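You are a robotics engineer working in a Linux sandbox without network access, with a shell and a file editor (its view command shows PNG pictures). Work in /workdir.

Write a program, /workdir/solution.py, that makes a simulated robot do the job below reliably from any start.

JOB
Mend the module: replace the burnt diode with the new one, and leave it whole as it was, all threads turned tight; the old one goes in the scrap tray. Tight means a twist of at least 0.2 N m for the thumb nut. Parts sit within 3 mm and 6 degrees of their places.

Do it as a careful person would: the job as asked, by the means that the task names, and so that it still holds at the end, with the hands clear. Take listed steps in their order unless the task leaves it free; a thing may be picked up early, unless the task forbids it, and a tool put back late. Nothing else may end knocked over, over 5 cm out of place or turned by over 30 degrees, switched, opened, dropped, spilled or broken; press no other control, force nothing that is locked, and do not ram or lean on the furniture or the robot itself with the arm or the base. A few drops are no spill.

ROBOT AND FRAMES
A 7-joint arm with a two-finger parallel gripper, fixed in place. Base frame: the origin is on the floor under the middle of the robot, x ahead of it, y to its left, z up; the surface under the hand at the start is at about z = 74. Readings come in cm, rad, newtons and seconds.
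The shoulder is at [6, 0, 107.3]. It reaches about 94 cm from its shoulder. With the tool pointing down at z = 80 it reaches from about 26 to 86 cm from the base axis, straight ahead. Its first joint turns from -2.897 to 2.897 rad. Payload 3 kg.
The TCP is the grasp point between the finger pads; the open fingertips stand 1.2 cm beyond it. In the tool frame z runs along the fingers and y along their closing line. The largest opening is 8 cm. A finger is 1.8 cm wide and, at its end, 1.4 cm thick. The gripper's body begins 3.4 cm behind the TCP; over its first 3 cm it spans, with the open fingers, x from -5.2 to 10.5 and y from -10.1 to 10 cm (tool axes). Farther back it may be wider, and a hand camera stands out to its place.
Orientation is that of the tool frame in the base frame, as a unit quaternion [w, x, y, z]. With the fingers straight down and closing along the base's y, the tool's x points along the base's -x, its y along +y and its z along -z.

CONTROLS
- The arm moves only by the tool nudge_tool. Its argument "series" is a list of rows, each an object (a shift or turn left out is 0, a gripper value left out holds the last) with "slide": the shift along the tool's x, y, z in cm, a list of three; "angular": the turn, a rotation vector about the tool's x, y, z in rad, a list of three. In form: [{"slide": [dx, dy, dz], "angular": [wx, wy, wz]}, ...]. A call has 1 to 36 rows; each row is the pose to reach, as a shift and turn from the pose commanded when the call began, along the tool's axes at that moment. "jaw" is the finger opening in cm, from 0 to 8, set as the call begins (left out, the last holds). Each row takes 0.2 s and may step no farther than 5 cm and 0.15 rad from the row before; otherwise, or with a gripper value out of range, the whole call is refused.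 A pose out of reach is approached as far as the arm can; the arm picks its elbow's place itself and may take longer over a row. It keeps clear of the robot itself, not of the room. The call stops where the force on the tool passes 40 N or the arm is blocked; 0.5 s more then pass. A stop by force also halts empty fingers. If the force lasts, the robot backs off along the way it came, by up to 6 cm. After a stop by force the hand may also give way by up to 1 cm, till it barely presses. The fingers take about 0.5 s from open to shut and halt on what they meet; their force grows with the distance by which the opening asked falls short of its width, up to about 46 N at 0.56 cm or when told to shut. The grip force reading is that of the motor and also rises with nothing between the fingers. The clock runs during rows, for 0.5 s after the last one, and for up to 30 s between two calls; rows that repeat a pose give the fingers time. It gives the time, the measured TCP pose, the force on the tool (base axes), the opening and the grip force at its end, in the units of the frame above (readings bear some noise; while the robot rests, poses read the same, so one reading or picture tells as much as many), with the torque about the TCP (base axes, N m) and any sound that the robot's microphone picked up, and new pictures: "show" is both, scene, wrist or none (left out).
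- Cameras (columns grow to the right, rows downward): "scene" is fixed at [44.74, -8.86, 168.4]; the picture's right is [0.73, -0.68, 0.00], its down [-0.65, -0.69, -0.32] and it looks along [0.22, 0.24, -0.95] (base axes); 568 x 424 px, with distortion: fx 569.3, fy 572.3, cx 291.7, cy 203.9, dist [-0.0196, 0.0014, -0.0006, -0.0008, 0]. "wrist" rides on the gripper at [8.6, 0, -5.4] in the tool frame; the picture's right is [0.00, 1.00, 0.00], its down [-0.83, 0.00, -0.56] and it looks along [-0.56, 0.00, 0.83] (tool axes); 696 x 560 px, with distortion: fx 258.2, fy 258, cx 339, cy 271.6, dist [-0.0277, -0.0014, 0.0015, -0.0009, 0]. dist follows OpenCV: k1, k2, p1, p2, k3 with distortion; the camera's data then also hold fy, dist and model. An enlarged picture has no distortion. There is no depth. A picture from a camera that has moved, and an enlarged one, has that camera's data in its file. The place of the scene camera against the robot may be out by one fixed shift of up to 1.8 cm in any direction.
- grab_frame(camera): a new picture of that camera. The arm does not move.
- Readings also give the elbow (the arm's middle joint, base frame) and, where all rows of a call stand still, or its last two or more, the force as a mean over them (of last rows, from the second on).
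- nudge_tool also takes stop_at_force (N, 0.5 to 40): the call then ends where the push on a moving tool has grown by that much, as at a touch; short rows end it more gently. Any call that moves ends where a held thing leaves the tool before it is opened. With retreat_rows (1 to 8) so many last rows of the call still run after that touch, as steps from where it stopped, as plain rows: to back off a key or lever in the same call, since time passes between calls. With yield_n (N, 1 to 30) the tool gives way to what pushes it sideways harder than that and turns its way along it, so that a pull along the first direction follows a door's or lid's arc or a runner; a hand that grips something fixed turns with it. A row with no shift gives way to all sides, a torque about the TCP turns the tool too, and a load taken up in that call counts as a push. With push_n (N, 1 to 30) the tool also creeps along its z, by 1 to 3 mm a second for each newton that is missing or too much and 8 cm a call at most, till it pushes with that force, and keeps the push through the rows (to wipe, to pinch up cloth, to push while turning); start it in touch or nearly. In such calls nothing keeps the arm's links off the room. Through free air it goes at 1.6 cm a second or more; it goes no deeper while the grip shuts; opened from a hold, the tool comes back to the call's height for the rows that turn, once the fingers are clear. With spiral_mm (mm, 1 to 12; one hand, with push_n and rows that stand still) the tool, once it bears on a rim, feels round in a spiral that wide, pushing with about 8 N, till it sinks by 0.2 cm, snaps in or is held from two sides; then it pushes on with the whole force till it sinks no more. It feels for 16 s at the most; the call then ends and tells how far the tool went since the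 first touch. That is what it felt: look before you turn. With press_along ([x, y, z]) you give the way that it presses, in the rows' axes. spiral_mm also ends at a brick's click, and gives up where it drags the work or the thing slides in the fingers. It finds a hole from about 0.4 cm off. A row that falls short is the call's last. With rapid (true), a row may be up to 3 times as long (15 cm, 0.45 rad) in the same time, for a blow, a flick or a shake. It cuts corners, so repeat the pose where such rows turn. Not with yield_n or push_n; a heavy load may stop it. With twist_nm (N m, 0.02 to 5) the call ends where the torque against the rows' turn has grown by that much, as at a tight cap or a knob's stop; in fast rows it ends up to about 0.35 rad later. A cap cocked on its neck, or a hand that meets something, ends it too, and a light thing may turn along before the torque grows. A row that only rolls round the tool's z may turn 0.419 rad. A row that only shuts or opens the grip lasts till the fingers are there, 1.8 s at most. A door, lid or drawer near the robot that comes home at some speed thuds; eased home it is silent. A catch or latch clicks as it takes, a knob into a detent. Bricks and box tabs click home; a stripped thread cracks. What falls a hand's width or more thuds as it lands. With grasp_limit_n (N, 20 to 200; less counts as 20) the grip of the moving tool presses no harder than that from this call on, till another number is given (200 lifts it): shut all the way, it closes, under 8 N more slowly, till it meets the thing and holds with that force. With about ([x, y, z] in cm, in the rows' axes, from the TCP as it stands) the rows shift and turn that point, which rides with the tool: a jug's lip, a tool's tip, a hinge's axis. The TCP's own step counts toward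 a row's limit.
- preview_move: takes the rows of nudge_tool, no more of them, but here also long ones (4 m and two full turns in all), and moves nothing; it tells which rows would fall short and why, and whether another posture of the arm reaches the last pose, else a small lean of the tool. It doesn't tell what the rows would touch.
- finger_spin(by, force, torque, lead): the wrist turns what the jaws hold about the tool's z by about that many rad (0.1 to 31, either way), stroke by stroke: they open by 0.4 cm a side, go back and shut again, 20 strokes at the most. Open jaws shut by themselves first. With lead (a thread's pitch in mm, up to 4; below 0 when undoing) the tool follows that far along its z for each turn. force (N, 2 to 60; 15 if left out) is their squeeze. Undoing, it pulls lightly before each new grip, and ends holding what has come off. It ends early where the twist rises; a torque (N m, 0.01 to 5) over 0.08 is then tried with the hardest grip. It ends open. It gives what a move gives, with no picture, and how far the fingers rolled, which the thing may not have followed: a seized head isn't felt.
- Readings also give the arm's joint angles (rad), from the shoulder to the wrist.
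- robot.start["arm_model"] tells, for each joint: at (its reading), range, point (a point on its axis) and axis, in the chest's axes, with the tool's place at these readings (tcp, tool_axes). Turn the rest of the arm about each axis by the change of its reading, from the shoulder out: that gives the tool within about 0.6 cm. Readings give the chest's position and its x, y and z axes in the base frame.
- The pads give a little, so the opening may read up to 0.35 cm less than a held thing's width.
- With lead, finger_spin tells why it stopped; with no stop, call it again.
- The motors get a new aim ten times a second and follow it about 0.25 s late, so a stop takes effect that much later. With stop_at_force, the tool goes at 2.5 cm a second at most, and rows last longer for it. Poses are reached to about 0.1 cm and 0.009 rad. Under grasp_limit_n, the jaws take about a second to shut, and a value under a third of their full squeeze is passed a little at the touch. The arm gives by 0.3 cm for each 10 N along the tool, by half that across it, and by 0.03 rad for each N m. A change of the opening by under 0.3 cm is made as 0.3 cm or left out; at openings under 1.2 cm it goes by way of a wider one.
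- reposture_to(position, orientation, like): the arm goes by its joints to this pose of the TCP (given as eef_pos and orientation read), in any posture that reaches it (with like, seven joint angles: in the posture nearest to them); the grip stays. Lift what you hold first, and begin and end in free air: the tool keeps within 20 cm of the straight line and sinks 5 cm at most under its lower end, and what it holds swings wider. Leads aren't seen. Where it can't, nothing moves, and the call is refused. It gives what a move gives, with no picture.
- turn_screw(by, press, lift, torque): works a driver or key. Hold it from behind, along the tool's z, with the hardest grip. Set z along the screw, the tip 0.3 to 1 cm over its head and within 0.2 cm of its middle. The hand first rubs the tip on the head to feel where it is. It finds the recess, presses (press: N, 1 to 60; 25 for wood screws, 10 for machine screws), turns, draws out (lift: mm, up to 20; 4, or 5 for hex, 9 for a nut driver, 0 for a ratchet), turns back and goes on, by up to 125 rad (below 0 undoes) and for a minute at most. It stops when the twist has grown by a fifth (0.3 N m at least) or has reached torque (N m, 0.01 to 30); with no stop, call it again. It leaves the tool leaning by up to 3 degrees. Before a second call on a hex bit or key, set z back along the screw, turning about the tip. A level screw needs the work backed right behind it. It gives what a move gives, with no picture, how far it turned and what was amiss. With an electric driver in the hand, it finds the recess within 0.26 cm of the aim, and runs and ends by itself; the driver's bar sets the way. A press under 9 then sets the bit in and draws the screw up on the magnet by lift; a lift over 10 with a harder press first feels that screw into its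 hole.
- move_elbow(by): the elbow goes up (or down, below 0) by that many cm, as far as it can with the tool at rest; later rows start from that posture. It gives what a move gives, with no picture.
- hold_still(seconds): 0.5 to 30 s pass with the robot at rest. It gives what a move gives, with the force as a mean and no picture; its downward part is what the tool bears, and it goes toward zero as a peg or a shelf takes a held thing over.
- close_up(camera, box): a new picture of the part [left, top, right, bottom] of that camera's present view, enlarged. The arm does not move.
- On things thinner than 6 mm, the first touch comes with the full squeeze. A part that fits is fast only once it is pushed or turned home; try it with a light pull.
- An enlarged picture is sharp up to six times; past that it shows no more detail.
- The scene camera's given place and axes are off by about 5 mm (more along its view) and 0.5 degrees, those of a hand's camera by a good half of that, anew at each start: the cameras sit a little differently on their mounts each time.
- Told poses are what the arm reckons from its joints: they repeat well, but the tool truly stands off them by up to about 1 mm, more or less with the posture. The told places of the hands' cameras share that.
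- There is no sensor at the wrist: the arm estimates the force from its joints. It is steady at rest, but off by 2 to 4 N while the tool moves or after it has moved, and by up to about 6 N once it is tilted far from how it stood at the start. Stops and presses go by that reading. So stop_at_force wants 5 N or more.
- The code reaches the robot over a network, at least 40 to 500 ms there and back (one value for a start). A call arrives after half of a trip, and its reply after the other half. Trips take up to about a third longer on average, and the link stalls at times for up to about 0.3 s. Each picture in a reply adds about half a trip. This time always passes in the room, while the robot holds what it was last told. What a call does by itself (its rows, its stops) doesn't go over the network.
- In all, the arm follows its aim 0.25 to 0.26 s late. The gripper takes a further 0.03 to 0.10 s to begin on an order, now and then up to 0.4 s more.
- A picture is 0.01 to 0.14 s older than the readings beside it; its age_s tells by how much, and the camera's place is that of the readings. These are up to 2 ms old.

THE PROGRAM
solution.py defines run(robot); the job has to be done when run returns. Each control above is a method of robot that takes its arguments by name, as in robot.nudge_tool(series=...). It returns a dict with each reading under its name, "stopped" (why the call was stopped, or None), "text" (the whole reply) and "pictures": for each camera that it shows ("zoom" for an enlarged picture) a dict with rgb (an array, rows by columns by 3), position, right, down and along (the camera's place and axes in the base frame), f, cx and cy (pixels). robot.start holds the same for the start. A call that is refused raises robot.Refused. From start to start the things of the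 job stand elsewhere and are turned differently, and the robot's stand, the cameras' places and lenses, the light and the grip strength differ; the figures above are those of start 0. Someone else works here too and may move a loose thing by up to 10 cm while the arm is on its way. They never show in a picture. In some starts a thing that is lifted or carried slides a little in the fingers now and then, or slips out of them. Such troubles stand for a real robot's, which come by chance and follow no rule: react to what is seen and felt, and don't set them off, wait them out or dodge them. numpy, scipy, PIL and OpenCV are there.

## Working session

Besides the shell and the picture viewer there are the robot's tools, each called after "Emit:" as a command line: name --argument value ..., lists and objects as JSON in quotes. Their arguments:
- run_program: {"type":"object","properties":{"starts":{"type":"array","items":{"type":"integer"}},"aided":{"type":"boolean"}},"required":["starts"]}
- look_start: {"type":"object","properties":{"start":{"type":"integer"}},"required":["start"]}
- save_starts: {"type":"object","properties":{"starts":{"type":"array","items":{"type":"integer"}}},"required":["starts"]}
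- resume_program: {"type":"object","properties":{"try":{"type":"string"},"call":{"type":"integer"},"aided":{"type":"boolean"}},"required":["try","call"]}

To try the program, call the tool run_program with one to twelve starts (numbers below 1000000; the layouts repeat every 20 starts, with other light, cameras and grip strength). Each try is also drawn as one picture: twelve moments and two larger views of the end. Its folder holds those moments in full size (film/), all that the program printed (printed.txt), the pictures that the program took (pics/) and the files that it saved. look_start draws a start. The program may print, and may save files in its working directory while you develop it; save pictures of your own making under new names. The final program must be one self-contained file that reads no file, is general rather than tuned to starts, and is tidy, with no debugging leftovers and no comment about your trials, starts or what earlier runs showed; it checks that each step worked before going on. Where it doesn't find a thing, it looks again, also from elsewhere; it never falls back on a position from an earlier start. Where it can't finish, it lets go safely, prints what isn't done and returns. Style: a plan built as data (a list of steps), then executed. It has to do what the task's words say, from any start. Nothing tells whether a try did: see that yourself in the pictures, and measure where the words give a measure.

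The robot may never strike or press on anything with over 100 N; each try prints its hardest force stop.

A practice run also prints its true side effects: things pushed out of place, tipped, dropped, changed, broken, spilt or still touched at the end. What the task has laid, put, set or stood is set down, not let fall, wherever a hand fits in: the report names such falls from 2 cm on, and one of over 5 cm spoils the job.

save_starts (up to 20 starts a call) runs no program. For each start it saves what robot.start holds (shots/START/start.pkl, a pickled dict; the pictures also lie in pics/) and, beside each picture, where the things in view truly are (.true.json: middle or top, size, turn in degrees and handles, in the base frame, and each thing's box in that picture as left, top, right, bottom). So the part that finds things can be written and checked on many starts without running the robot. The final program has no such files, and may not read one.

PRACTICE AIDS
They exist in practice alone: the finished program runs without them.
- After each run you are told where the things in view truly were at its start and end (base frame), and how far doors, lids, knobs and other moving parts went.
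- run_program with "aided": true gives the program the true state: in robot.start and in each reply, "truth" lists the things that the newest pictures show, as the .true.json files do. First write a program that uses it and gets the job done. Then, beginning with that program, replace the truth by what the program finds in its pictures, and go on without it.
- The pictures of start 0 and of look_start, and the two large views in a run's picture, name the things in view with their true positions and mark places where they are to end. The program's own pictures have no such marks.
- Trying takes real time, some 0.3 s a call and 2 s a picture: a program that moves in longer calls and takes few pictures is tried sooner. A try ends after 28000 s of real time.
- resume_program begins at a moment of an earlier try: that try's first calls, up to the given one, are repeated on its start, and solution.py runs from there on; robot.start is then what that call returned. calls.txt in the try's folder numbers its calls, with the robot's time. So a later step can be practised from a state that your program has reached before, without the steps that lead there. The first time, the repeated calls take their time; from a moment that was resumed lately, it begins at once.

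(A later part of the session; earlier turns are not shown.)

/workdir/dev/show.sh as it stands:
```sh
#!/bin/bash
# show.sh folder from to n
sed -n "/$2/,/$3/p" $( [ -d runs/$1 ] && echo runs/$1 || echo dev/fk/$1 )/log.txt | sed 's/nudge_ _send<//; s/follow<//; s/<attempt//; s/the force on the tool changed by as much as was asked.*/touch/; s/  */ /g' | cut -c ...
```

Emit:
run_program --starts '[100,101,102,103,104,105,106,107]' --aided true

```text
start 100: the program ran to its end; ended at 699 s after 309 calls; force stops 0; side effects: none; picture: runs/021_start100/film.png
truly, at the start (base frame, cm): upturned module middle [63.1, 10.0, 77.1], turned -84.0 degrees; diode box lid middle [63.1, 10.0, 77.8], turned -84.0 degrees; diode middle [70.5, 41.1, 75.3], turned -135.0 degrees; thumb nut middle [62.6, 14.9, 80.1], turned -84.0 degrees; thumb nut middle [63.7, 5.0, 80.1], turned -84.0 degrees; scrap tray top [63.8, -17.2, 74.4], turned -90.0 degrees; scrap tray middle [63.8, -17.2, 75.4], turned -90.0 degrees
truly, at the end (base frame, cm): upturned module middle [62.8, 9.8, 77.1], turned -83.0 degrees; diode box lid middle [62.9, 9.8, 77.8], turned -83.0 degrees; thumb nut middle [62.2, 14.7, 80.1], turned 94.0 degrees; thumb nut middle [63.4, 4.8, 80.1], turned 69.0 degrees; burnt diode middle [62.4, -16.2, 75.0], turned -135.0 degrees; scrap tray top [63.8, -17.2, 74.4], turned -90.0 degrees; scrap tray middle [63.8, -17.2, 75.4], turned -90.0 degrees; diode holder middle [65.8, 32.8, 74.8], turned -90.0 degrees
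696s screw the first thumb nut on: The module is mended.
699s screw the first thumb nut on: END cpu 28s

start 101: the program ran to its end; ended at 707 s after 300 calls; force stops 0; side effects: none; picture: runs/021_start101/film.png
truly, at the start (base frame, cm): upturned module middle [33.3, 59.3, 77.1], turned -43.0 degrees; diode box lid middle [33.3, 59.3, 77.8], turned -43.0 degrees; diode middle [0.9, 63.3, 75.3], turned -71.0 degrees; thumb nut middle [29.7, 62.7, 80.1], turned -43.0 degrees; thumb nut middle [36.9, 55.8, 80.1], turned -43.0 degrees; scrap tray top [50.2, 40.0, 74.4], turned -45.0 degrees; scrap tray middle [50.2, 40.0, 75.4], turned -45.0 degrees
truly, at the end (base frame, cm): upturned module middle [33.4, 59.2, 77.1], turned -43.0 degrees; diode box lid middle [33.4, 59.2, 77.8], turned -42.0 degrees; thumb nut middle [29.7, 62.6, 80.1], turned 56.0 degrees; thumb nut middle [37.1, 55.8, 80.1], turned 68.0 degrees; burnt diode middle [48.8, 39.9, 75.0], turned -89.0 degrees; scrap tray top [50.2, 40.0, 74.4], turned -45.0 degrees; scrap tray middle [50.2, 40.0, 75.4], turned -45.0 degrees; diode holder middle [16.3, 76.8, 74.8], turned -45.0 degrees; leaflet middle [47.6, 80.4, 87.3], turned -41.0 degrees
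703s screw the first thumb nut on: The module is mended.
707s screw the first thumb nut on: END cpu 22s

start 102: the program ran to its end; ended at 782 s after 352 calls; force stops 8, the hardest at 47 N; side effects: jb panel on the floor; jb sink on the floor; jb lid on the floor; jb nut0 on the floor; jb nut1 on the floor; picture: runs/021_start102/film.png
truly, at the start (base frame, cm): upturned module middle [36.6, 55.3, 77.1], turned -49.0 degrees; diode box lid middle [36.6, 55.3, 77.8], turned -49.0 degrees; diode middle [17.4, 71.7, 75.3], turned -33.0 degrees; thumb nut middle [33.3, 59.0, 80.1], turned -49.0 degrees; thumb nut middle [39.9, 51.5, 80.1], turned -49.0 degrees; scrap tray top [57.3, 40.0, 74.4], turned -45.0 degrees
truly, at the end (base frame, cm): upturned module middle [45.8, 18.5, 4.3], turned 33.0 degrees; thumb nut middle [33.8, -2.1, 0.7], turned -97.0 degrees; burnt diode middle [59.7, 38.5, 75.0], turned -96.0 degrees; scrap tray top [57.9, 38.6, 74.4], turned -49.0 degrees
523s screw the second thumb nut o:   trouble: the second nut does not go home
553s screw the second thumb nut o:   trouble: the arm was held up on its way
558s screw the second thumb nut o:   trouble: the arm was held up on its way
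559s screw the second thumb nut o:   trouble: the arm was held up on its way
563s screw the second thumb nut o:   trouble: it slipped out of the fingers
668s screw the second thumb nut o:   trouble: the arm was held up on its way
695s screw the second thumb nut o:   trouble: the arm was held up on its way
722s screw the second thumb nut o:   trouble: the arm was held up on its way
749s screw the second thumb nut o:   trouble: the arm was held up on its way
776s screw the second thumb nut o:   trouble: the arm was held up on its way
779s screw the second thumb nut o: Not done: screw the second thumb nut on tight; screw the first thumb nut on tight
782s screw the second thumb nut o: END cpu 42s

start 103: the program ran to its end; ended at 711 s after 301 calls; force stops 0; side effects: none; picture: runs/021_start103/film.png
truly, at the start (base frame, cm): upturned module middle [38.8, 43.2, 77.1], turned -45.0 degrees; diode box lid middle [38.8, 43.2, 77.8], turned -45.0 degrees; diode middle [29.7, 72.5, 75.3], turned 159.0 degrees; thumb nut middle [35.2, 46.7, 80.1], turned -45.0 degrees; thumb nut middle [42.3, 39.6, 80.1], turned -45.0 degrees; scrap tray top [60.8, 29.4, 74.4], turned -45.0 degrees; diode holder middle [26.9, 66.2, 74.8], turned -45.0 degrees
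truly, at the end (base frame, cm): upturned module middle [39.0, 43.0, 77.1], turned -44.0 degrees; diode box lid middle [39.1, 43.0, 77.8], turned -44.0 degrees; thumb nut middle [35.4, 46.5, 80.1], turned 134.0 degrees; thumb nut middle [42.6, 39.5, 80.1], turned 106.0 degrees; burnt diode middle [59.2, 29.3, 75.0], turned -88.0 degrees; scrap tray top [60.9, 29.5, 74.4], turned -45.0 degrees; scrap tray middle [60.9, 29.5, 75.4], turned -45.0 degrees; diode holder middle [26.9, 66.2, 74.8], turned -45.0 degrees
708s screw the first thumb nut on: The module is mended.
711s screw the first thumb nut on: END cpu 22s

start 104: the program ran to its end; ended at 780 s after 309 calls; force stops 0; side effects: none; picture: runs/021_start104/film.png
truly, at the start (base frame, cm): upturned module middle [36.4, 58.4, 77.1], turned -45.0 degrees; diode box lid middle [36.4, 58.4, 77.8], turned -45.0 degrees; diode middle [20.7, 83.5, 75.3], turned -160.0 degrees; thumb nut middle [32.9, 61.9, 80.1], turned -45.0 degrees; thumb nut middle [39.9, 54.9, 80.1], turned -45.0 degrees; scrap tray top [60.8, 43.6, 74.4], turned -45.0 degrees
truly, at the end (base frame, cm): upturned module middle [36.6, 58.6, 77.1], turned -45.0 degrees; diode box lid middle [36.6, 58.6, 77.8], turned -45.0 degrees; thumb nut middle [33.0, 62.1, 80.1], turned 121.0 degrees; thumb nut middle [40.1, 55.0, 80.1], turned 156.0 degrees; burnt diode middle [62.8, 43.5, 75.0], turned -89.0 degrees; scrap tray top [60.9, 43.6, 74.4], turned -45.0 degrees; scrap tray middle [60.9, 43.6, 75.4], turned -45.0 degrees; diode holder middle [26.8, 80.3, 74.8], turned -45.0 degrees
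776s screw the first thumb nut on: The module is mended.
780s screw the first thumb nut on: END cpu 20s

start 105: the program ran to its end; ended at 809 s after 320 calls; force stops 0; side effects: none; picture: runs/021_start105/film.png
truly, at the start (base frame, cm): upturned module middle [37.8, 57.7, 77.1], turned -33.0 degrees; diode box lid middle [37.8, 57.7, 77.8], turned -33.0 degrees; diode middle [30.3, 81.1, 75.3], turned 117.0 degrees; thumb nut middle [33.6, 60.5, 80.1], turned -33.0 degrees; thumb nut middle [42.0, 55.0, 80.1], turned -33.0 degrees; scrap tray top [57.3, 40.0, 74.4], turned -45.0 degrees; diode holder middle [23.3, 76.8, 74.8], turned -45.0 degrees
truly, at the end (base frame, cm): upturned module middle [37.6, 57.9, 77.1], turned -34.0 degrees; diode box lid middle [37.7, 58.0, 77.8], turned -35.0 degrees; thumb nut middle [33.5, 60.7, 80.1], turned 172.0 degrees; thumb nut middle [41.8, 55.0, 80.1], turned 99.0 degrees; burnt diode middle [55.8, 40.1, 75.0], turned -89.0 degrees; scrap tray top [57.3, 40.0, 74.4], turned -45.0 degrees; scrap tray middle [57.3, 40.0, 75.4], turned -45.0 degrees; diode holder middle [23.3, 76.8, 74.8], turned -45.0 degrees
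292s take off the heat sink:   trouble: it slipped out of the fingers
805s screw the first thumb nut on: The module is mended.
808s screw the first thumb nut on: END cpu 29s

start 106: the program ran to its end; ended at 760 s after 304 calls; force stops 0; side effects: none; picture: runs/021_start106/film.png
truly, at the start (base frame, cm): upturned module middle [43.0, 57.3, 77.1], turned -47.0 degrees; diode box lid middle [43.0, 57.3, 77.8], turned -47.0 degrees; diode middle [24.2, 80.4, 75.3], turned 157.0 degrees; thumb nut middle [39.5, 61.0, 80.1], turned -47.0 degrees; thumb nut middle [46.4, 53.7, 80.1], turned -47.0 degrees; scrap tray top [64.3, 40.0, 74.4], turned -45.0 degrees; scrap tray middle [64.3, 40.0, 75.4], turned -45.0 degrees
truly, at the end (base frame, cm): upturned module middle [43.4, 57.8, 77.1], turned -47.0 degrees; diode box lid middle [43.4, 57.9, 77.8], turned -47.0 degrees; thumb nut middle [40.0, 61.5, 80.1], turned 11.0 degrees; thumb nut middle [46.8, 54.2, 80.1], turned 107.0 degrees; burnt diode middle [64.5, 40.0, 75.8], turned -90.0 degrees; scrap tray top [64.4, 40.1, 74.4], turned -45.0 degrees; scrap tray middle [64.4, 40.1, 75.4], turned -45.0 degrees; diode holder middle [30.4, 76.8, 74.8], turned -45.0 degrees
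757s screw the first thumb nut on: The module is mended.
760s screw the first thumb nut on: END cpu 19s

start 107: the program ran to its end; ended at 488 s after 222 calls; force stops 0; side effects: none; picture: runs/021_start107/film.png
truly, at the start (base frame, cm): upturned module middle [61.2, 19.4, 77.1], turned -92.0 degrees; diode box lid middle [61.2, 19.4, 77.8], turned -92.0 degrees; diode middle [78.2, 51.6, 75.3], turned -159.0 degrees; thumb nut middle [61.3, 24.4, 80.1], turned -92.0 degrees; thumb nut middle [61.0, 14.4, 80.1], turned -92.0 degrees; scrap tray top [63.8, -7.2, 74.4], turned -90.0 degrees
truly, at the end (base frame, cm): upturned module middle [60.9, 19.7, 77.1], turned -92.0 degrees; heat sink middle [43.9, 20.7, 74.6], turned -92.0 degrees; diode box lid middle [49.2, -3.5, 75.6], turned 178.0 degrees; diode middle [60.9, 22.4, 76.5], turned -92.0 degrees; diode middle [78.2, 51.6, 75.3], turned -159.0 degrees; diode middle [60.8, 17.0, 76.5], turned -92.0 degrees; thumb nut middle [54.7, 27.7, 75.3], turned -134.0 degrees; thumb nut middle [54.3, 11.3, 75.3], turned -27.0 degrees; burnt diode middle [63.8, -7.6, 75.7], turned -136.0 degrees; scrap tray top [63.9, -7.2, 74.4], turned -90.0 degrees; scrap tray middle [63.9, -7.2, 75.4], turned -90.0 degrees; diode holder middle [65.8, 42.8, 74.8], turned -90.0 degrees; leaflet middle [88.2, 18.0, 87.3], turned -84.0 degrees
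451s plug in the new diode:   trouble: the fingers can't get at the new diode
459s plug in the new diode:   trouble: the fingers can't get at the new diode
464s plug in the new diode:   trouble: the fingers can't get at the new diode
470s plug in the new diode:   trouble: the fingers can't get at the new diode
476s plug in the new diode:   trouble: the fingers can't get at the new diode
481s plug in the new diode:   trouble: the fingers can't get at the new diode
485s plug in the new diode: Not done: plug in the new diode; put the heat sink back; put the lid back; screw the second thumb nut on tight; screw the first thumb nut on tight
488s plug in the new diode: END cpu 48s
```

```bash
cd /workdir; dev/show.sh 021_start102 "put the lid back" "Not done" 100 230 | head -90
```

```text
[ 444.5 #190] >>>> put the lid back
[ 448.4 #191] travel 15 {'jaw': 8.0} [36.72 55.6 85.97] F [-0.1, -0.4, -0.4] w 8.0 0.1 q7 -0.979
[ 448.4 #192] fit inspect<bring<seat pic [49] share 0.74 change [ 0.01 -0.02 0. 0. 0. 0.02] 0.1s
[ 448.4 #192] put module inspect<bring<seat [ 36.72 55.61 74. 0. 0. -48.24] err [0.12 0.11 0.05] yaw 0.8 tilt 0
[ 452.3 #193] travel 15 {'jaw': 8} [45.08 31.47 80.76] F [-1.9, 0.6, 0.0] w 8.0 0.2 q7 0.049
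[ 452.3 #194] fit fit_simplest<_fit_loose<check pic [50] share 0.95 change [ 0.04 0.01 0. 0. 0. -0.29] 0.1s
[ 452.3 #194] put lid check<pick<bring [ 45.12 31.48 74. -0. -0. -138.68] err [ 0.12 -0.02 0. ] yaw 0.3 tilt 0
[ 453.6 #195] travel 2 {'jaw': np.float64(6.8999999999999995)} [45.08 31.48 80.77] F [-2.1, 0.6, -0.1] w 6.9 0.1 q7 0.058
[ 454.6 #196] move 2 {} [45.08 31.48 80.76] F [-2.1, 0.6, -0.1] w 6.9 0.0 q7 0.058
[ 457.8 #197] feel 13 {'stop_at_force': 6.0} [45.15 31.48 76.81] F [-0.8, -1.0, 1.6] w 6.9 0.1 q7 0.082
[ 459.0 #198] set_jaw<seize 2 {'jaw': 0} [45.15 31.48 76.81] F [-1.0, -1.1, 2.0] w 5.54 39.6 q7 0.084
[ 459.0 #198] put lid seize<pick<bring hand [ 45.13 31.48 74. 0. 0.3 -138.63] err [ 0.03 0.07 -0. ] yaw 0.4 tilt 0
[ 461.0 #199] move 7 {} [45.09 31.47 78.82] F [-0.6, -0.8, -2.4] w 5.54 40.1 q7 0.072
[ 465.2 #200] travel 18 {} [36.71 55.63 83.88] F [0.4, -0.5, 0.4] w 5.54 40.2 q7 -0.948
[ 465.2 #201] fit fit_simplest<check_in_hand<hover pic [51] share 0.82 change [ 0.06 -0.01 0.05 -0. -0.16 -0.04] 0.0s
[ 465.2 #201] fit fit_simplest<check_in_hand<hover pic [51] share 0.81 change [ 0.06 -0.01 0.06 -0. -0.16 -0.03] 0.0s
[ 465.2 #201] fit fit_simplest<check_in_hand<hover pic [51] share 0.81 change [ 0.06 -0.01 0.06 -0. -0.16 -0.03] 0.1s
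[ 465.2 #201] put lid check_in_hand<hover<bring hand [ 36.77 55.57 81.02 -0.05 0.15 -48.48] err [0.07 0.07 0.02] yaw 0.5 tilt 0
[ 465.2 #202] fit confirm_module<seat<fit pic [52] share 0.78 change [ 0.01 -0.03 0. 0. 0. -0.34] 0.0s
[ 466.7 #203] move 2 {} [36.71 55.63 83.89] F [0.4, -0.5, 0.3] w 5.54 40.2 q7 -0.948
[ 470.7 #204] feel 19 {'stop_at_force': 6.0} [36.71 55.71 79.04] F [-0.1, -0.9, 0.2] w 5.54 39.6 q7 -0.916 stopped in row 17: touch
[ 471.7 #205] move 2 {} [36.71 55.71 79.03] F [0.0, -0.8, 0.3] w 5.54 40.1 q7 -0.916
[ 472.8 #206] feel 5 {'stop_at_force': 6.0} [36.71 55.71 79.04] F [0.0, -0.9, 0.0] w 5.54 39.8 q7 -0.916 stopped in row 2: touch
[ 474.0 #207] set_jaw<let_go 2 {'jaw': np.float64(6.8999999999999995)} [36.71 55.71 79.03] F [0.1, -0.5, -0.3] w 6.96 0.0 q7 -0.916
[ 476.2 #208] move 8 {} [36.76 55.75 83.02] F [-1.2, -0.7, -2.0] w 6.96 0.0 q7 -0.941
[ 477.8 #209] travel 5 {'jaw': 8.0} [36.75 55.7 85.94] F [-0.6, 0.2, -2.2] w 7.95 0.2 q7 -0.969
[ 477.8 #210] fit inspect<inspect_twice<sits_right pic [53] share 0.80 change [ 0.03 0.06 0. 0. 0. -0.25] 0.1s
[ 477.8 #210] put module inspect<inspect_twice<sits_right [ 36.75 55.67 74. 0. 0. -48.49] err [0.15 0.17 0.05] yaw 0.5 tilt 0
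[ 481.7 #211] travel 15 {'jaw': 8.0} [36.78 55.65 86.04] F [-0.6, -1.1, -0.1] w 7.95 0.2 q7 0.463
[ 481.7 #212] fit sits_right<verify<fit pic [53, 54] share 0.91 change [-0.01 -0.01 -0.02 -0.05 0.24 -0.01] 0.1s
[ 481.7 #212] >>>> screw the second thumb nut on tight
[ 485.6 #213] travel 15 {'jaw': 8.0} [36.76 55.66 86.01] F [-0.7, -0.4, 0.6] w 7.95 0.1 q7 -0.951
[ 485.6 #214] fit inspect<bring<seat pic [55] share 0.77 change [-0.02 0.01 0. 0. 0. 0. ] 0.1s
[ 485.6 #214] put module inspect<bring<seat [ 36.74 55.69 74. 0. 0. -48.49] err [0.14 0.19 0.05] yaw 0.5 tilt 0
[ 488.7 #215] travel 11 {'jaw': 5.92} [47.5 53.65 80.15] F [-1.4, -0.7, 0.4] w 5.94 0.0 q7 -2.066
[ 488.7 #216] fit fit_simplest<_fit_loose<check pic [56] share 0.77 change [0.19 0.13 0. 0. 0. 0. ] 0.0s
[ 488.7 #216] put second nut check<pick<bring [ 47.68 53.77 74.6 0. 0. -78.39] err [0.08 0.07 0.05] yaw -27.4 tilt 0
[ 490.1 #217] travel 2 {'jaw': 3.92} [47.65 53.79 80.13] F [-1.9, -1.1, 0.3] w 3.94 0.0 q7 -2.068
[ 491.1 #218] move 2 {} [47.66 53.79 80.14] F [-1.9, -1.1, 0.3] w 3.94 0.2 q7 -2.068
[ 494.3 #219] feel 13 {'stop_at_force': 6.0} [47.7 53.79 76.13] F [-1.3, -0.8, 2.2] w 3.94 0.1 q7 -2.054
[ 495.5 #220] set_jaw<seize 2 {'jaw': 0} [47.7 53.79 76.15] F [-1.3, -0.8, 2.4] w 2.58 39.9 q7 -2.054
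[ 495.5 #220] put second nut seize<pick<bring hand [ 47.67 53.78 74.6 -0. -0. -78.18] err [0.07 0.08 0.05] yaw -27.2 tilt 0
[ 497.5 #221] move 7 {} [47.66 53.76 78.12] F [-0.6, -1.8, -1.4] w 2.58 40.0 q7 -2.061
[ 500.5 #222] travel 12 {} [40.09 52. 83.53] F [0.1, -0.3, -0.8] w 2.58 40.0 q7 -2.428
[ 500.5 #223] fit fit_simplest<check_in_hand<hover pic [57] share 0.90 change [ 0.02 0.02 -0.01 -0. 0.26 -0. ] 0.0s
[ 500.5 #223] fit fit_simplest<check_in_hand<hover pic [57] share 0.95 change [ 0.04 0.02 -0.03 -0. 0.23 0. ] 0.0s
[ 500.5 #223] fit fit_simplest<check_in_hand<hover pic [57] share 0.94 change [ 0.04 0.02 -0.03 -0. 0.24 0. ] 0.0s
[ 500.5 #223] put second nut check_in_hand<hover<bring hand [ 40.1 51.98 81.99 0.07 -0.28 -48.53] err [0.1 0.08 0.04] yaw -27.5 tilt 0
[ 500.5 #224] fit confirm_module<seat<start_thread pic [58] share 0.60 change [-0. -0.03 0. 0. 0. 0.05] 0.1s
[ 502.0 #225] move 2 {} [40.1 51.99 83.5 ] F [0.3, 0.0, -1.0] w 2.58 40.0 q7 -2.435
[ 504.2 #226] feel 13 {'stop_at_force': 6.0} [40.04 51.99 81.85] F [-0.3, -1.0, 1.0] w 2.58 39.9 q7 -2.421 stopped in row 8: touch
[ 505.5 #227] feel 7 {'stop_at_force': 6.0} [40.03 51.98 81.85] F [-0.3, -1.0, 1.4] w 2.58 39.9 q7 -2.421 stopped in row 3: touch
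[ 522.7 #228] nudge_ press_down<seat<start_thread 10 {'push_n': 8, 'spiral_mm': 3, 'press_along': [0.004909675584976033, 0.003992615463476307, 0.9999799768532424]} [39.83 51.8 81.21] F [-6.0, -0.9, 7.9] w 2.52 39.9 q7 -2.431
[ 522.7 #228] >>>> trouble: the second nut does not go home
[ 524.8 #229] move 7 {} [40.16 51.64 82.54] F [-1.5, -1.1, -14.0] w 2.52 40.4 q7 -2.429 MISS [ 0.33 -0.16 -0.67]
[ 524.8 #230] fit fit_simplest<check_in_hand<recover pic [59] share 0.38 change [-0.06 0.01 -0.05 0. 0.16 0. ] 0.0s
[ 524.8 #230] fit fit_simplest<check_in_hand<recover pic [59] share 0.94 change [-0.18 0. -0.29 0. 0.16 0. ] 0.0s
[ 524.8 #230] fit fit_simplest<check_in_hand<recover pic [59] share 0.94 change [-0.17 0. -0.29 0. 0.18 0. ] 0.0s
[ 524.8 #230] put second nut check_in_hand<recover hand [ 40.05 51.49 81.3 -0.11 -0.84 -47.9 ] err [ 0.04 -0. 0.05] yaw -17.9 tilt 1
[ 528.6 #231] travel 15 {} [37.12 55.55 85.82] F [-0.6, -1.1, -11.5] w 2.58 40.0 q7 -0.951 MISS [ 0.38 -0.14 -0.18]
[ 528.6 #232] fit inspect<recover pic [60] share 0.11 change [-0.32 0.5 0. 0. 0. -1.71] 0.1s
[ 528.6 #234] colours _module_in<find_module<inspect [62] 0.46 [35.57 61.4 74. 0. 0. 38.23]
[ 528.6 #234] colours _module_in<find_module<inspect [62] 0.42 [ 33.41 57.56 74. 0. 0. -31.49]
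[ 535.3 #235] travel 26 {} [ 44.64 16.8 105.8 ] F [-1.6, 0.0, -13.0] w 2.52 39.9 q7 -0.082 MISS [-0.28 -0.12 -0.2 ]
[ 535.3 #237] colours _module_in<find_module<inspect [63] 0.33 [ 53.24 9.63 74. 0. 0. 106.41]
[ 543.3 #238] travel 34 {} [ -8.85 47.59 105.91] F [-0.2, -2.0, -11.6] w 2.52 39.8 q7 -0.154 MISS [ 0.18 0.45 -0.09]
[ 543.3 #240] colours _module_in<find_module<inspect [65] 0.36 [-18.37 49.94 74. 0. 0. 5.95]
[ 552.0 #241] travel 36 {} [ 38.24 -2.88 105.82] F [-4.3, 4.9, -12.2] w 2.55 40.1 q7 0.019 MISS [-0.26 -0.09 -0.18]
[ 553.3 #242] travel 8 {} [ 40.55 -5.61 105.83] F [-7.8, 6.0, -8.9] w 2.58 39.7 q7 0.031 stopped in row 4: the force on the tool passed its limit at 40 N (the readings are from after the stop); the c MISS [-6.08 5.79 -0.17]
[ 553.3 #242] >>>> trouble: the arm was held up on its way
[ 555.4 #243] move 7 {} [ 40.55 -5.59 107.62] F [-3.9, 2.5, -15.2] w 2.58 39.7 q7 0.028 MISS [ 0. 0.02 -0.21]
[ 557.6 #244] travel 26 {} [ 40.74 3.27 101.04] F [-5.1, 4.5, -9.9] w 2.52 39.6 q7 -0.12 stopped in row 9: the force on the tool passed its limit at 40 N (the readings are from after the stop); the c MISS [ -0.1 -26.71 22.07]
[ 557.6 #244] >>>> trouble: the arm was held up on its way
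[ 558.9 #245] travel 24 {} [ 40.67 4.17 100.46] F [-3.1, -0.1, -12.2] w 2.49 40.3 q7 -0.096 stopped in row 3: the force on the tool passed its limit at 40 N (the readings are from after the stop); the c MISS [ -1.13 -26.71 18.96]
[ 558.9 #245] >>>> trouble: the arm was held up on its way
[ 560.9 #246] move 7 {} [ 40.66 4.18 102.35] F [-2.5, 1.3, -14.7] w 2.49 39.8 q7 -0.099
[ 563.3 #247] travel 21 {} [41.39 16.54 91.59] F [-1.6, -1.8, 0.0] w 0.0 31.3 q7 -0.236 stopped in row 10: the held thing left the tool; the commanded pose is now the measured one
[ 563.3 #247] >>>> trouble: it slipped out of the fingers
[ 563.3 #247] put second nut lose<recover [ 41.52 16.39 90.35 -8.46 18.09 147.13] err [-2.41 1.18 81.07] yaw 37.2 tilt 163
[ 564.5 #248] set_jaw<let_go 2 {'jaw': 1.3} [41.4 16.59 91.63] F [-1.9, -1.6, -0.5] w 1.3 0.1 q7 -0.237 heard: thud, thud
[ 566.7 #249] move 8 {} [40.87 16.86 95.55] F [-1.8, -1.1, -0.8] w 1.3 0.1 q7 -0.281
[ 570.4 #250] travel 15 {'jaw': 8.0} [41.5 16.57 86.9 ] F [-1.1, -1.4, 1.6] w 7.95 0.1 q7 0.597
[ 574.0 #252] travel 14 {'jaw': 8.0} [41.49 16.59 86.9 ] F [0.3, -0.3, 1.4] w 7.95 0.1 q7 -0.901
[ 578.1 #254] travel 14 {'jaw': 8.0} [41.49 16.58 90.94] F [-0.4, -1.1, -1.1] w 7.95 0.0 q7 0.567
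[ 581.7 #256] travel 14 {'jaw': 8.0} [41.53 16.57 90.93] F [-1.0, -0.2, 0.5] w 7.95 0.0 q7 -0.906
[ 586.1 #258] travel 14 {'jaw': 8.0} [41.53 16.52 95.96] F [-0.4, -1.1, -1.8] w 7.95 0.1 q7 0.531
[ 589.7 #260] travel 14 {'jaw': 8.0} [41.52 16.57 95.96] F [-1.8, -1.0, 0.1] w 7.95 0.1 q7 -0.899
[ 594.5 #263] travel 14 {'jaw': 8.0} [50.33 23.66 95.87] F [-1.4, -0.7, 1.3] w 7.95 0.0 q7 0.599
[ 598.2 #265] travel 14 {'jaw': 8.0} [50.36 23.64 95.99] F [-1.8, -0.5, 0.4] w 7.95 0.1 q7 -0.897
[ 604.0 #267] travel 14 {'jaw': 8.0} [60.44 33.63 84.55] F [-1.3, 0.0, -0.5] w 7.95 0.2 q7 0.569
```

View /workdir/runs/021_start102/film.png

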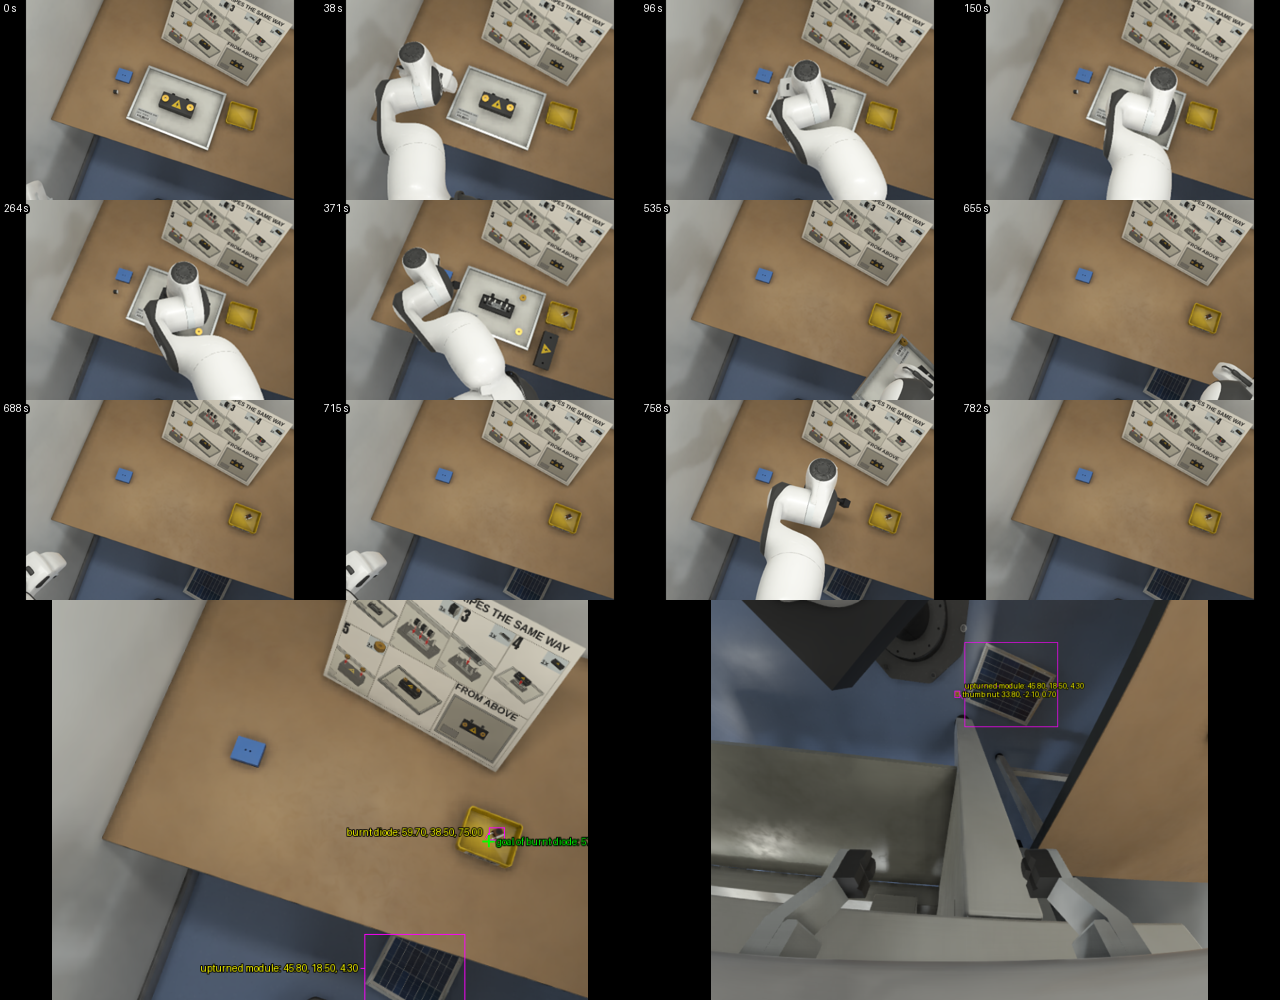

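```bash
cd /workdir; dev/show.sh 021_start107 "find the new" "take off the first" 30 200 | grep -v "^.*fit " ; dev/show.sh 021_start107 "plug in" "Not done" 14 230; grep -h "press_down" runs/02[1]*/log.txt runs/016*/log.txt | cut -c1-60,130-260 | sed 's/press_along.*}//' ; diff <(sed -n '/def _grips/,/def free_spots/p' src_v3/e_bench.py) /dev/null | head -70; ls runs | grep -E "start(7|27|47)$"
```

```text
[ 22.1 #18] >>>> find the new diode
[ 27.6 #19] travel 16 {'jaw': 8.0} [73.48 32.19 86.5 ] F [-1.9, -1.1, 0.3] w 8.0 0.0 q7 0.51
[ 30.5 #21] travel 11 {'jaw': 8.0} [71.25 23.52 86.47] F [-1.6, -0.9, -0.1] w 8.0 0.0 q7 -0.616
[ 35.8 #23] travel 11 {'jaw': 8.0} [75.07 32.37 88.44] F [-0.7, -1.0, 0.3] w 8.0 0.1 q7 0.506
[ 38.7 #25] travel 11 {'jaw': 8.0} [72.21 25.71 88.41] F [-1.3, 0.0, 1.3] w 8.0 0.1 q7 -0.597
[ 43.6 #27] travel 11 {'jaw': 8.0} [75.5 31.79 90.56] F [-0.4, -2.6, 0.1] w 8.0 0.1 q7 0.511
[ 46.5 #29] travel 11 {'jaw': 8.0} [73.82 26.67 90.55] F [-0.8, -0.3, 0.8] w 8.0 0.0 q7 -0.586
[ 52.3 #31] travel 12 {'jaw': 8.0} [76.71 23.98 91.37] F [-1.2, -0.3, 0.2] w 8.0 0.1 q7 0.489
[ 55.8 #33] travel 14 {'jaw': 8.0} [78.66 23.38 99.34] F [-3.1, -0.2, -0.6] w 8.0 0.0 q7 -0.929
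[ 61.1 #35] travel 14 {'jaw': 8.0} [75.4 30.55 91.73] F [-1.3, -1.0, 1.5] w 8.0 0.1 q7 0.51
[ 64.6 #37] travel 14 {'jaw': 8.0} [77.34 30.24 99.76] F [-0.5, -0.4, 0.1] w 8.0 0.0 q7 -0.918
[ 70.0 #39] travel 14 {'jaw': 8.0} [77.48 31.39 95.54] F [-1.0, -0.5, 0.6] w 8.0 0.1 q7 0.52
[ 73.5 #41] travel 14 {'jaw': 8.0} [77.53 31.39 99.52] F [-0.3, 0.2, 0.0] w 8.0 0.0 q7 -0.904
[ 79.9 #43] travel 14 {'jaw': 8.0} [76.16 33.03 92.36] F [-1.1, 0.0, 1.0] w 8.0 0.0 q7 0.524
[ 83.1 #45] travel 13 {'jaw': 8.0} [76.39 29.04 96.36] F [-2.1, -1.4, 1.3] w 8.0 0.1 q7 -0.766
[ 425.7 #187] >>>> plug in the new diode
[ 430.7 #188] travel 13 {'jaw': 8.0} [60.87 19.68 85.97] F [-0.9, -1.9, 0.2] w 8.0 0.1 q7 -1.035
[ 430.7 #189] fit inspect<bring<seat pic [58] share 0.83 change [-0.12 0.01 0. 0. 0. 0.01] 0.1s
[ 430.7 #189] put module inspect<bring<seat [ 60.8 19.74 74. -0. -0. -91.67] err [-0.1 0.04 0.05] yaw 0.3 tilt 0
[ 436.4 #190] travel 12 {'jaw': np.float64(5.0)} [76.45 23.87 86.9 ] F [-3.4, -1.4, -2.4] w 4.99 0.2 q7 -0.126
[ 436.4 #191] fit fit_simplest<_fit_loose<check pic [59] share 0.36 change [-0.48 -0.14 0. 0. -0. -5.87] 0.0s
[ 440.6 #192] travel 17 {'jaw': 8.0} [72.81 24.41 86.55] F [-0.6, 0.5, 0.4] w 8.0 0.1 q7 0.614
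[ 443.2 #194] travel 10 {'jaw': 8.0} [73.62 19.24 86.54] F [-1.0, -0.1, 0.5] w 8.0 0.1 q7 -0.279
[ 447.7 #196] travel 10 {'jaw': 8.0} [74.6 22.98 89.38] F [-1.5, -0.8, -0.6] w 8.0 0.1 q7 0.604
[ 450.6 #198] travel 11 {'jaw': 8.0} [74.16 17.4 89.31] F [-1.5, 0.7, 1.5] w 8.0 0.2 q7 -0.483
[ 450.6 #199] fit _identify<find<locate pic [62, 63] share 0.53 change [-0.09 0.08 0.39 -2.78 -7.09 0.28] 0.1s
[ 450.6 #199] fit _identify<find<locate pic [62, 63] share 0.56 change [ 0.06 0.06 -0.16 1.55 -0.17 7.85] 0.1s
[ 450.6 #199] fit _identify<find<locate pic [62, 63] share 0.50 change [ 0.14 0.01 -0.02 -2.34 -4.91 -1.3 ] 0.1s
[ 450.6 #199] fit _identify<find<locate pic [62, 63] share 0.50 change [ 0.25 0.06 -0.22 2.35 -0.94 10.27] 0.1s
[ 367.6 #162]      nudge_ press_down<seat<fit 10 {'push_n': 1706579733, 0.9996382716579848]} [62.83  9.84 77.89] F [0.3, -0.7, 1.8] w 1.1 37.8 q7 -1.29 heard: snap stopped in row 10: it sank 
[ 378.6 #163]      nudge_ press_down<seat<fit 10 {'push_n': 55966705545, 0.9997398405222401]} [33.35 59.14 77.88] F [2.3, 0.7, 3.1] w 1.09 49.6 q7 -0.915 heard: snap stopped in row 10: it san
[ 616.0 #272]      nudge_ press_down<seat<start_thread 10 {'.00020811946057033783, 0.9999899942567033]} [29.81 62.42 81.53] F [-1.4, 4.4, 5.8] w 2.5 49.0 q7 -2.332
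[ 399.6 #162]      nudge_ press_down<seat<fit 10 {'push_n': 233518069218, 0.9998061477154409]} [36.72 55.5  77.93] F [1.2, -1.0, 0.6] w 1.1 39.7 q7 -0.944 heard: snap stopped in row 10: it sa
[ 522.7 #228]      nudge_ press_down<seat<start_thread 10 {'03992615463476307, 0.9999799768532424]} [39.83 51.8  81.21] F [-6.0, -0.9, 7.9] w 2.52 39.9 q7 -2.431
[ 392.8 #167]      nudge_ press_down<seat<fit 10 {'push_n': 5687304665, 0.9995900651796364]} [38.65 43.21 77.93] F [0.2, 0.9, 1.3] w 1.1 39.8 q7 -1.072 heard: snap stopped in row 10: it sank 
[ 436.0 #172]      nudge_ press_down<seat<fit 10 {'push_n': 911802645962, 0.999990000299991]} [36.33 58.65 77.89] F [0.7, -0.9, 1.5] w 1.09 48.1 q7 1.819 heard: snap stopped in row 10: it san
[ 522.4 #217]      nudge_ press_down<seat<fit 10 {'push_n': 4762761e-16, 1.0]} [36.49 58.67 79.08] F [0.0, 0.8, 0.2] w 5.54 47.9 q7 -0.949 stopped in row 10: it sank and bears again, or is he
[ 432.0 #180]      nudge_ press_down<seat<fit 10 {'push_n': 54386753, 0.9813745595098338]} [37.57 57.8  77.96] F [1.9, 0.4, 0.8] w 1.1 39.3 q7 1.782 heard: snap stopped in row 10: it sank and
[ 491.3 #203]      nudge_ press_down<seat<fit 10 {'push_n': 39430084, 0.9995419033416051]} [37.78 57.93 79.75] F [-1.2, -7.7, 7.3] w 2.89 37.8 q7 -1.161
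[ 531.4 #226]      nudge_ press_down<seat<fit 10 {'push_n': 18701647248, 0.9999960044550327]} [37.72 57.92 78.96] F [0.3, -1.3, -1.7] w 5.55 38.9 q7 -1.182 stopped in row 10: it sank and bear
[ 578.4 #249]      nudge_ press_down<seat<start_thread 10 {'0.002835499979489235, 0.9999899947072001]} [41.75 55.03 81.49] F [1.0, 3.8, -0.4] w 2.51 38.8 q7 -2.175 stopped in row 10: it sank 
[ 713.9 #292]      nudge_ press_down<seat<start_thread 10 {'.004470274474052752, 0.9999900038585106]} [33.06 60.6  81.48] F [2.2, -2.7, 4.9] w 2.51 38.8 q7 -2.501
[ 389.6 #164]      nudge_ press_down<seat<fit 10 {'push_n': 1214559539, 0.9985200488383883]} [43.15 57.47 77.98] F [1.1, 0.3, 2.2] w 1.09 44.9 q7 -1.011 heard: snap stopped in row 10: it sank
[ 518.7 #231]      nudge_ press_down<seat<start_thread 10 {'004458182785494135, 0.9999899995899832]} [46.44 53.49 81.52] F [2.4, 4.3, 7.1] w 2.58 44.5 q7 -2.564
[ 655.2 #276]      nudge_ press_down<seat<start_thread 10 {'.0018594820071597604, 0.9999979984047286]} [39.99 60.99 81.53] F [7.2, 2.0, 7.6] w 2.49 45.0 q7 -2.433
[ 595.6 #175]      nudge_ press_down<seat<fit 10 {'push_n': 9496e-05, 0.9753931292971926]} [36.08 58.23 78.02] F [-1.4, -0.1, 0.7] w 1.09 45.0 q7 -1.105 heard: snap stopped in row 10: it sank
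[ 854.7 #284]      nudge_ press_down<seat<start_thread 10 {'06527032927942315, 0.9970422508471054]} [32.24 61.54 81.56] F [2.3, 2.5, 7.8] w 2.55 45.2 q7 -2.382
[ 413.4 #173]      nudge_ press_down<seat<fit 10 {'push_n': 88761049174, 0.9999200138376061]} [37.41 58.21 77.98] F [1.1, 1.1, 1.7] w 1.08 50.0 q7 1.819 heard: snap stopped in row 10: it sank
[ 703.7 #300]      nudge_ press_down<seat<start_thread 10 {'001502127680853361, 0.9999499957496387]} [32.79 60.84 81.58] F [-1.3, -5.6, 9.6] w 2.48 50.3 q7 -2.468
[ 419.6 #164]      nudge_ press_down<seat<fit 10 {'push_n': 7087409457, 0.9998220750843144]} [42.92 56.93 77.9 ] F [0.2, -2.1, 3.3] w 1.11 45.0 q7 -1.021 heard: snap stopped in row 10: it san
[ 543.2 #230]      nudge_ press_down<seat<start_thread 10 {'1.1415603315514005e-16, 1.0]} [46.36 53.36 81.53] F [-3.8, 2.5, 9.0] w 2.51 44.9 q7 -2.56
[ 673.5 #272]      nudge_ press_down<seat<start_thread 10 {'009366425367807779, 0.9999659766599888]} [39.73 60.67 81.52] F [-2.0, 5.4, 7.0] w 2.55 44.8 q7 -2.41
[ 359.9 #165]      nudge_ press_down<seat<fit 10 {'push_n': 3066758505, 0.9994380286605383]} [41.61 47.48 77.94] F [-0.9, -2.7, 0.8] w 1.1 44.7 q7 -1.126 heard: snap stopped in row 10: it san
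[ 594.1 #273]      nudge_ press_down<seat<start_thread 10 {'00034810965454105816, 0.9999599873960298]} [37.89 50.47 81.3 ] F [-2.4, -0.3, 3.9] w 2.52 45.0 q7 -2.463
[ 417.9 #163]      nudge_ press_down<seat<fit 10 {'push_n': 305347349, 0.9993240905718634]} [68.75 18.6  77.93] F [-0.1, -0.8, 0.3] w 1.1 38.0 q7 -1.134 heard: snap stopped in row 10: it sank
[ 686.9 #271]      nudge_ press_down<seat<start_thread 10 {'.00199996600057817, 0.9999980000339994]} [68.4  23.71 81.47] F [-7.2, -0.4, 6.9] w 2.51 38.0 q7 -2.45
[ 368.8 #156]      nudge_ press_down<seat<fit 10 {'push_n': 8761363183, 0.9898791329537509]} [36.32 57.   77.95] F [-1.0, -0.2, 1.0] w 1.1 46.7 q7 -0.757 heard: snap stopped in row 10: it san
[ 498.8 #224]      nudge_ press_down<seat<start_thread 10 {'0.0006894849547389252, 0.9999980014928849]} [39.58 53.15 81.49] F [-4.9, -2.8, 6.0] w 2.51 46.9 q7 -2.363
[ 631.5 #267]      nudge_ press_down<seat<start_thread 10 {'.0005301431386473723, 0.9999899972992707]} [33.44 60.61 81.48] F [6.6, -1.8, 8.6] w 2.6 46.8 q7 -2.241
[ 381.2 #172]      nudge_ press_down<seat<fit 10 {'push_n': 7513001617, 0.9998060298713999]} [41.83 56.41 77.85] F [-1.2, 1.5, 0.2] w 1.11 44.2 q7 1.702 heard: snap stopped in row 10: it sank
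[ 394.8 #155]      nudge_ press_down<seat<fit 10 {'push_n': 5519277807, 0.9997280630893632]} [32.01 44.57 78.16] F [-0.3, 1.2, 2.4] w 1.1 42.9 q7 -0.834 heard: snap stopped in row 10: it sank
[ 551.9 #232]      nudge_ press_down<seat<start_thread 10 {'.000126050546269064, 0.9999799919767827]} [35.42 40.59 81.53] F [-0.6, 6.6, 7.5] w 2.6 43.1 q7 -2.293
[ 690.7 #275]      nudge_ press_down<seat<start_thread 10 {'344011513088016e-16, 1.0]} [29.07 48.26 81.51] F [-3.3, 1.7, 9.3] w 2.58 43.4 q7 -2.131
1,32d0
<     def _grips(self, thing, frame, line):
<         """The grips along one closing line that bring a thing to this pose as the fingers shut."""
<         angle, width = line
<         twist = max(gap(frame, thing.frame)[1], abs((frame @ spin(angle))[2, 0]))
<         if twist > 0.45:
<             return []
<         opening = min(width + FINGER_PLAY + 4.4 * twist, 8)
<         tools = frame @ holds_of(thing.kind, np.radians(np.arange(-180, 180, 5)), [line])
<         tools = tools[lean_of(tools) < MOST_LEAN]
<         lifts = np.clip(0.3 - Relief(self.standing(thing), 0.25).room(tools, hand_points(opening)), 0, 0.6)
<         tools[:, :3, 3] += lifts[:, None] * (UP - tools[:, :3, 1] * tools[:, 2:3, 1])
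<         costs = self.effort(thing, tools, opening) + 3 * lifts + 6 * twist
<         return [Grip(tool, inverse(frame) @ tool, width, opening, cost)
<                 for tool, cost in zip(tools, costs) if np.isfinite(cost)]
< 
<     def plan_grip(self, thing, places=None):
<         """The best grip on a thing where it lies, with an eye to where it is to go."""
<         grips = flat(self._grips(thing, thing.frame, line) for line in thing.kind.grips)
<         if thing.kind.on_pins and thing.base is None and tilt_of(thing.frame) < 0.8:
<             grips += flat(self._grips(thing, stood_up(thing.frame) @ pose(turn=(tilt, 0, 0)), thing.kind.grips[0])
<                           for tilt in np.linspace(-0.4, 0.4, 9))
<         if not grips:
<             raise Trouble(f"the fingers can't get at the {thing.name}")
<         costs, holds = np.array([grip.cost for grip in grips]), np.array([grip.hold for grip in grips])
<         if places is not None:
<             onward = self._onward(thing, places, holds)
<             if np.isinf(onward).all():
<                 onward = self._costs(thing, self.stopovers(thing, places), holds).min(0)
<             costs += np.minimum(onward, 100)
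<         return grips[costs.argmin()]
< 
<     def free_spots(self, thing, turn, count):
009_start7
016_start27
017_start27
019_start7
020_start7
```

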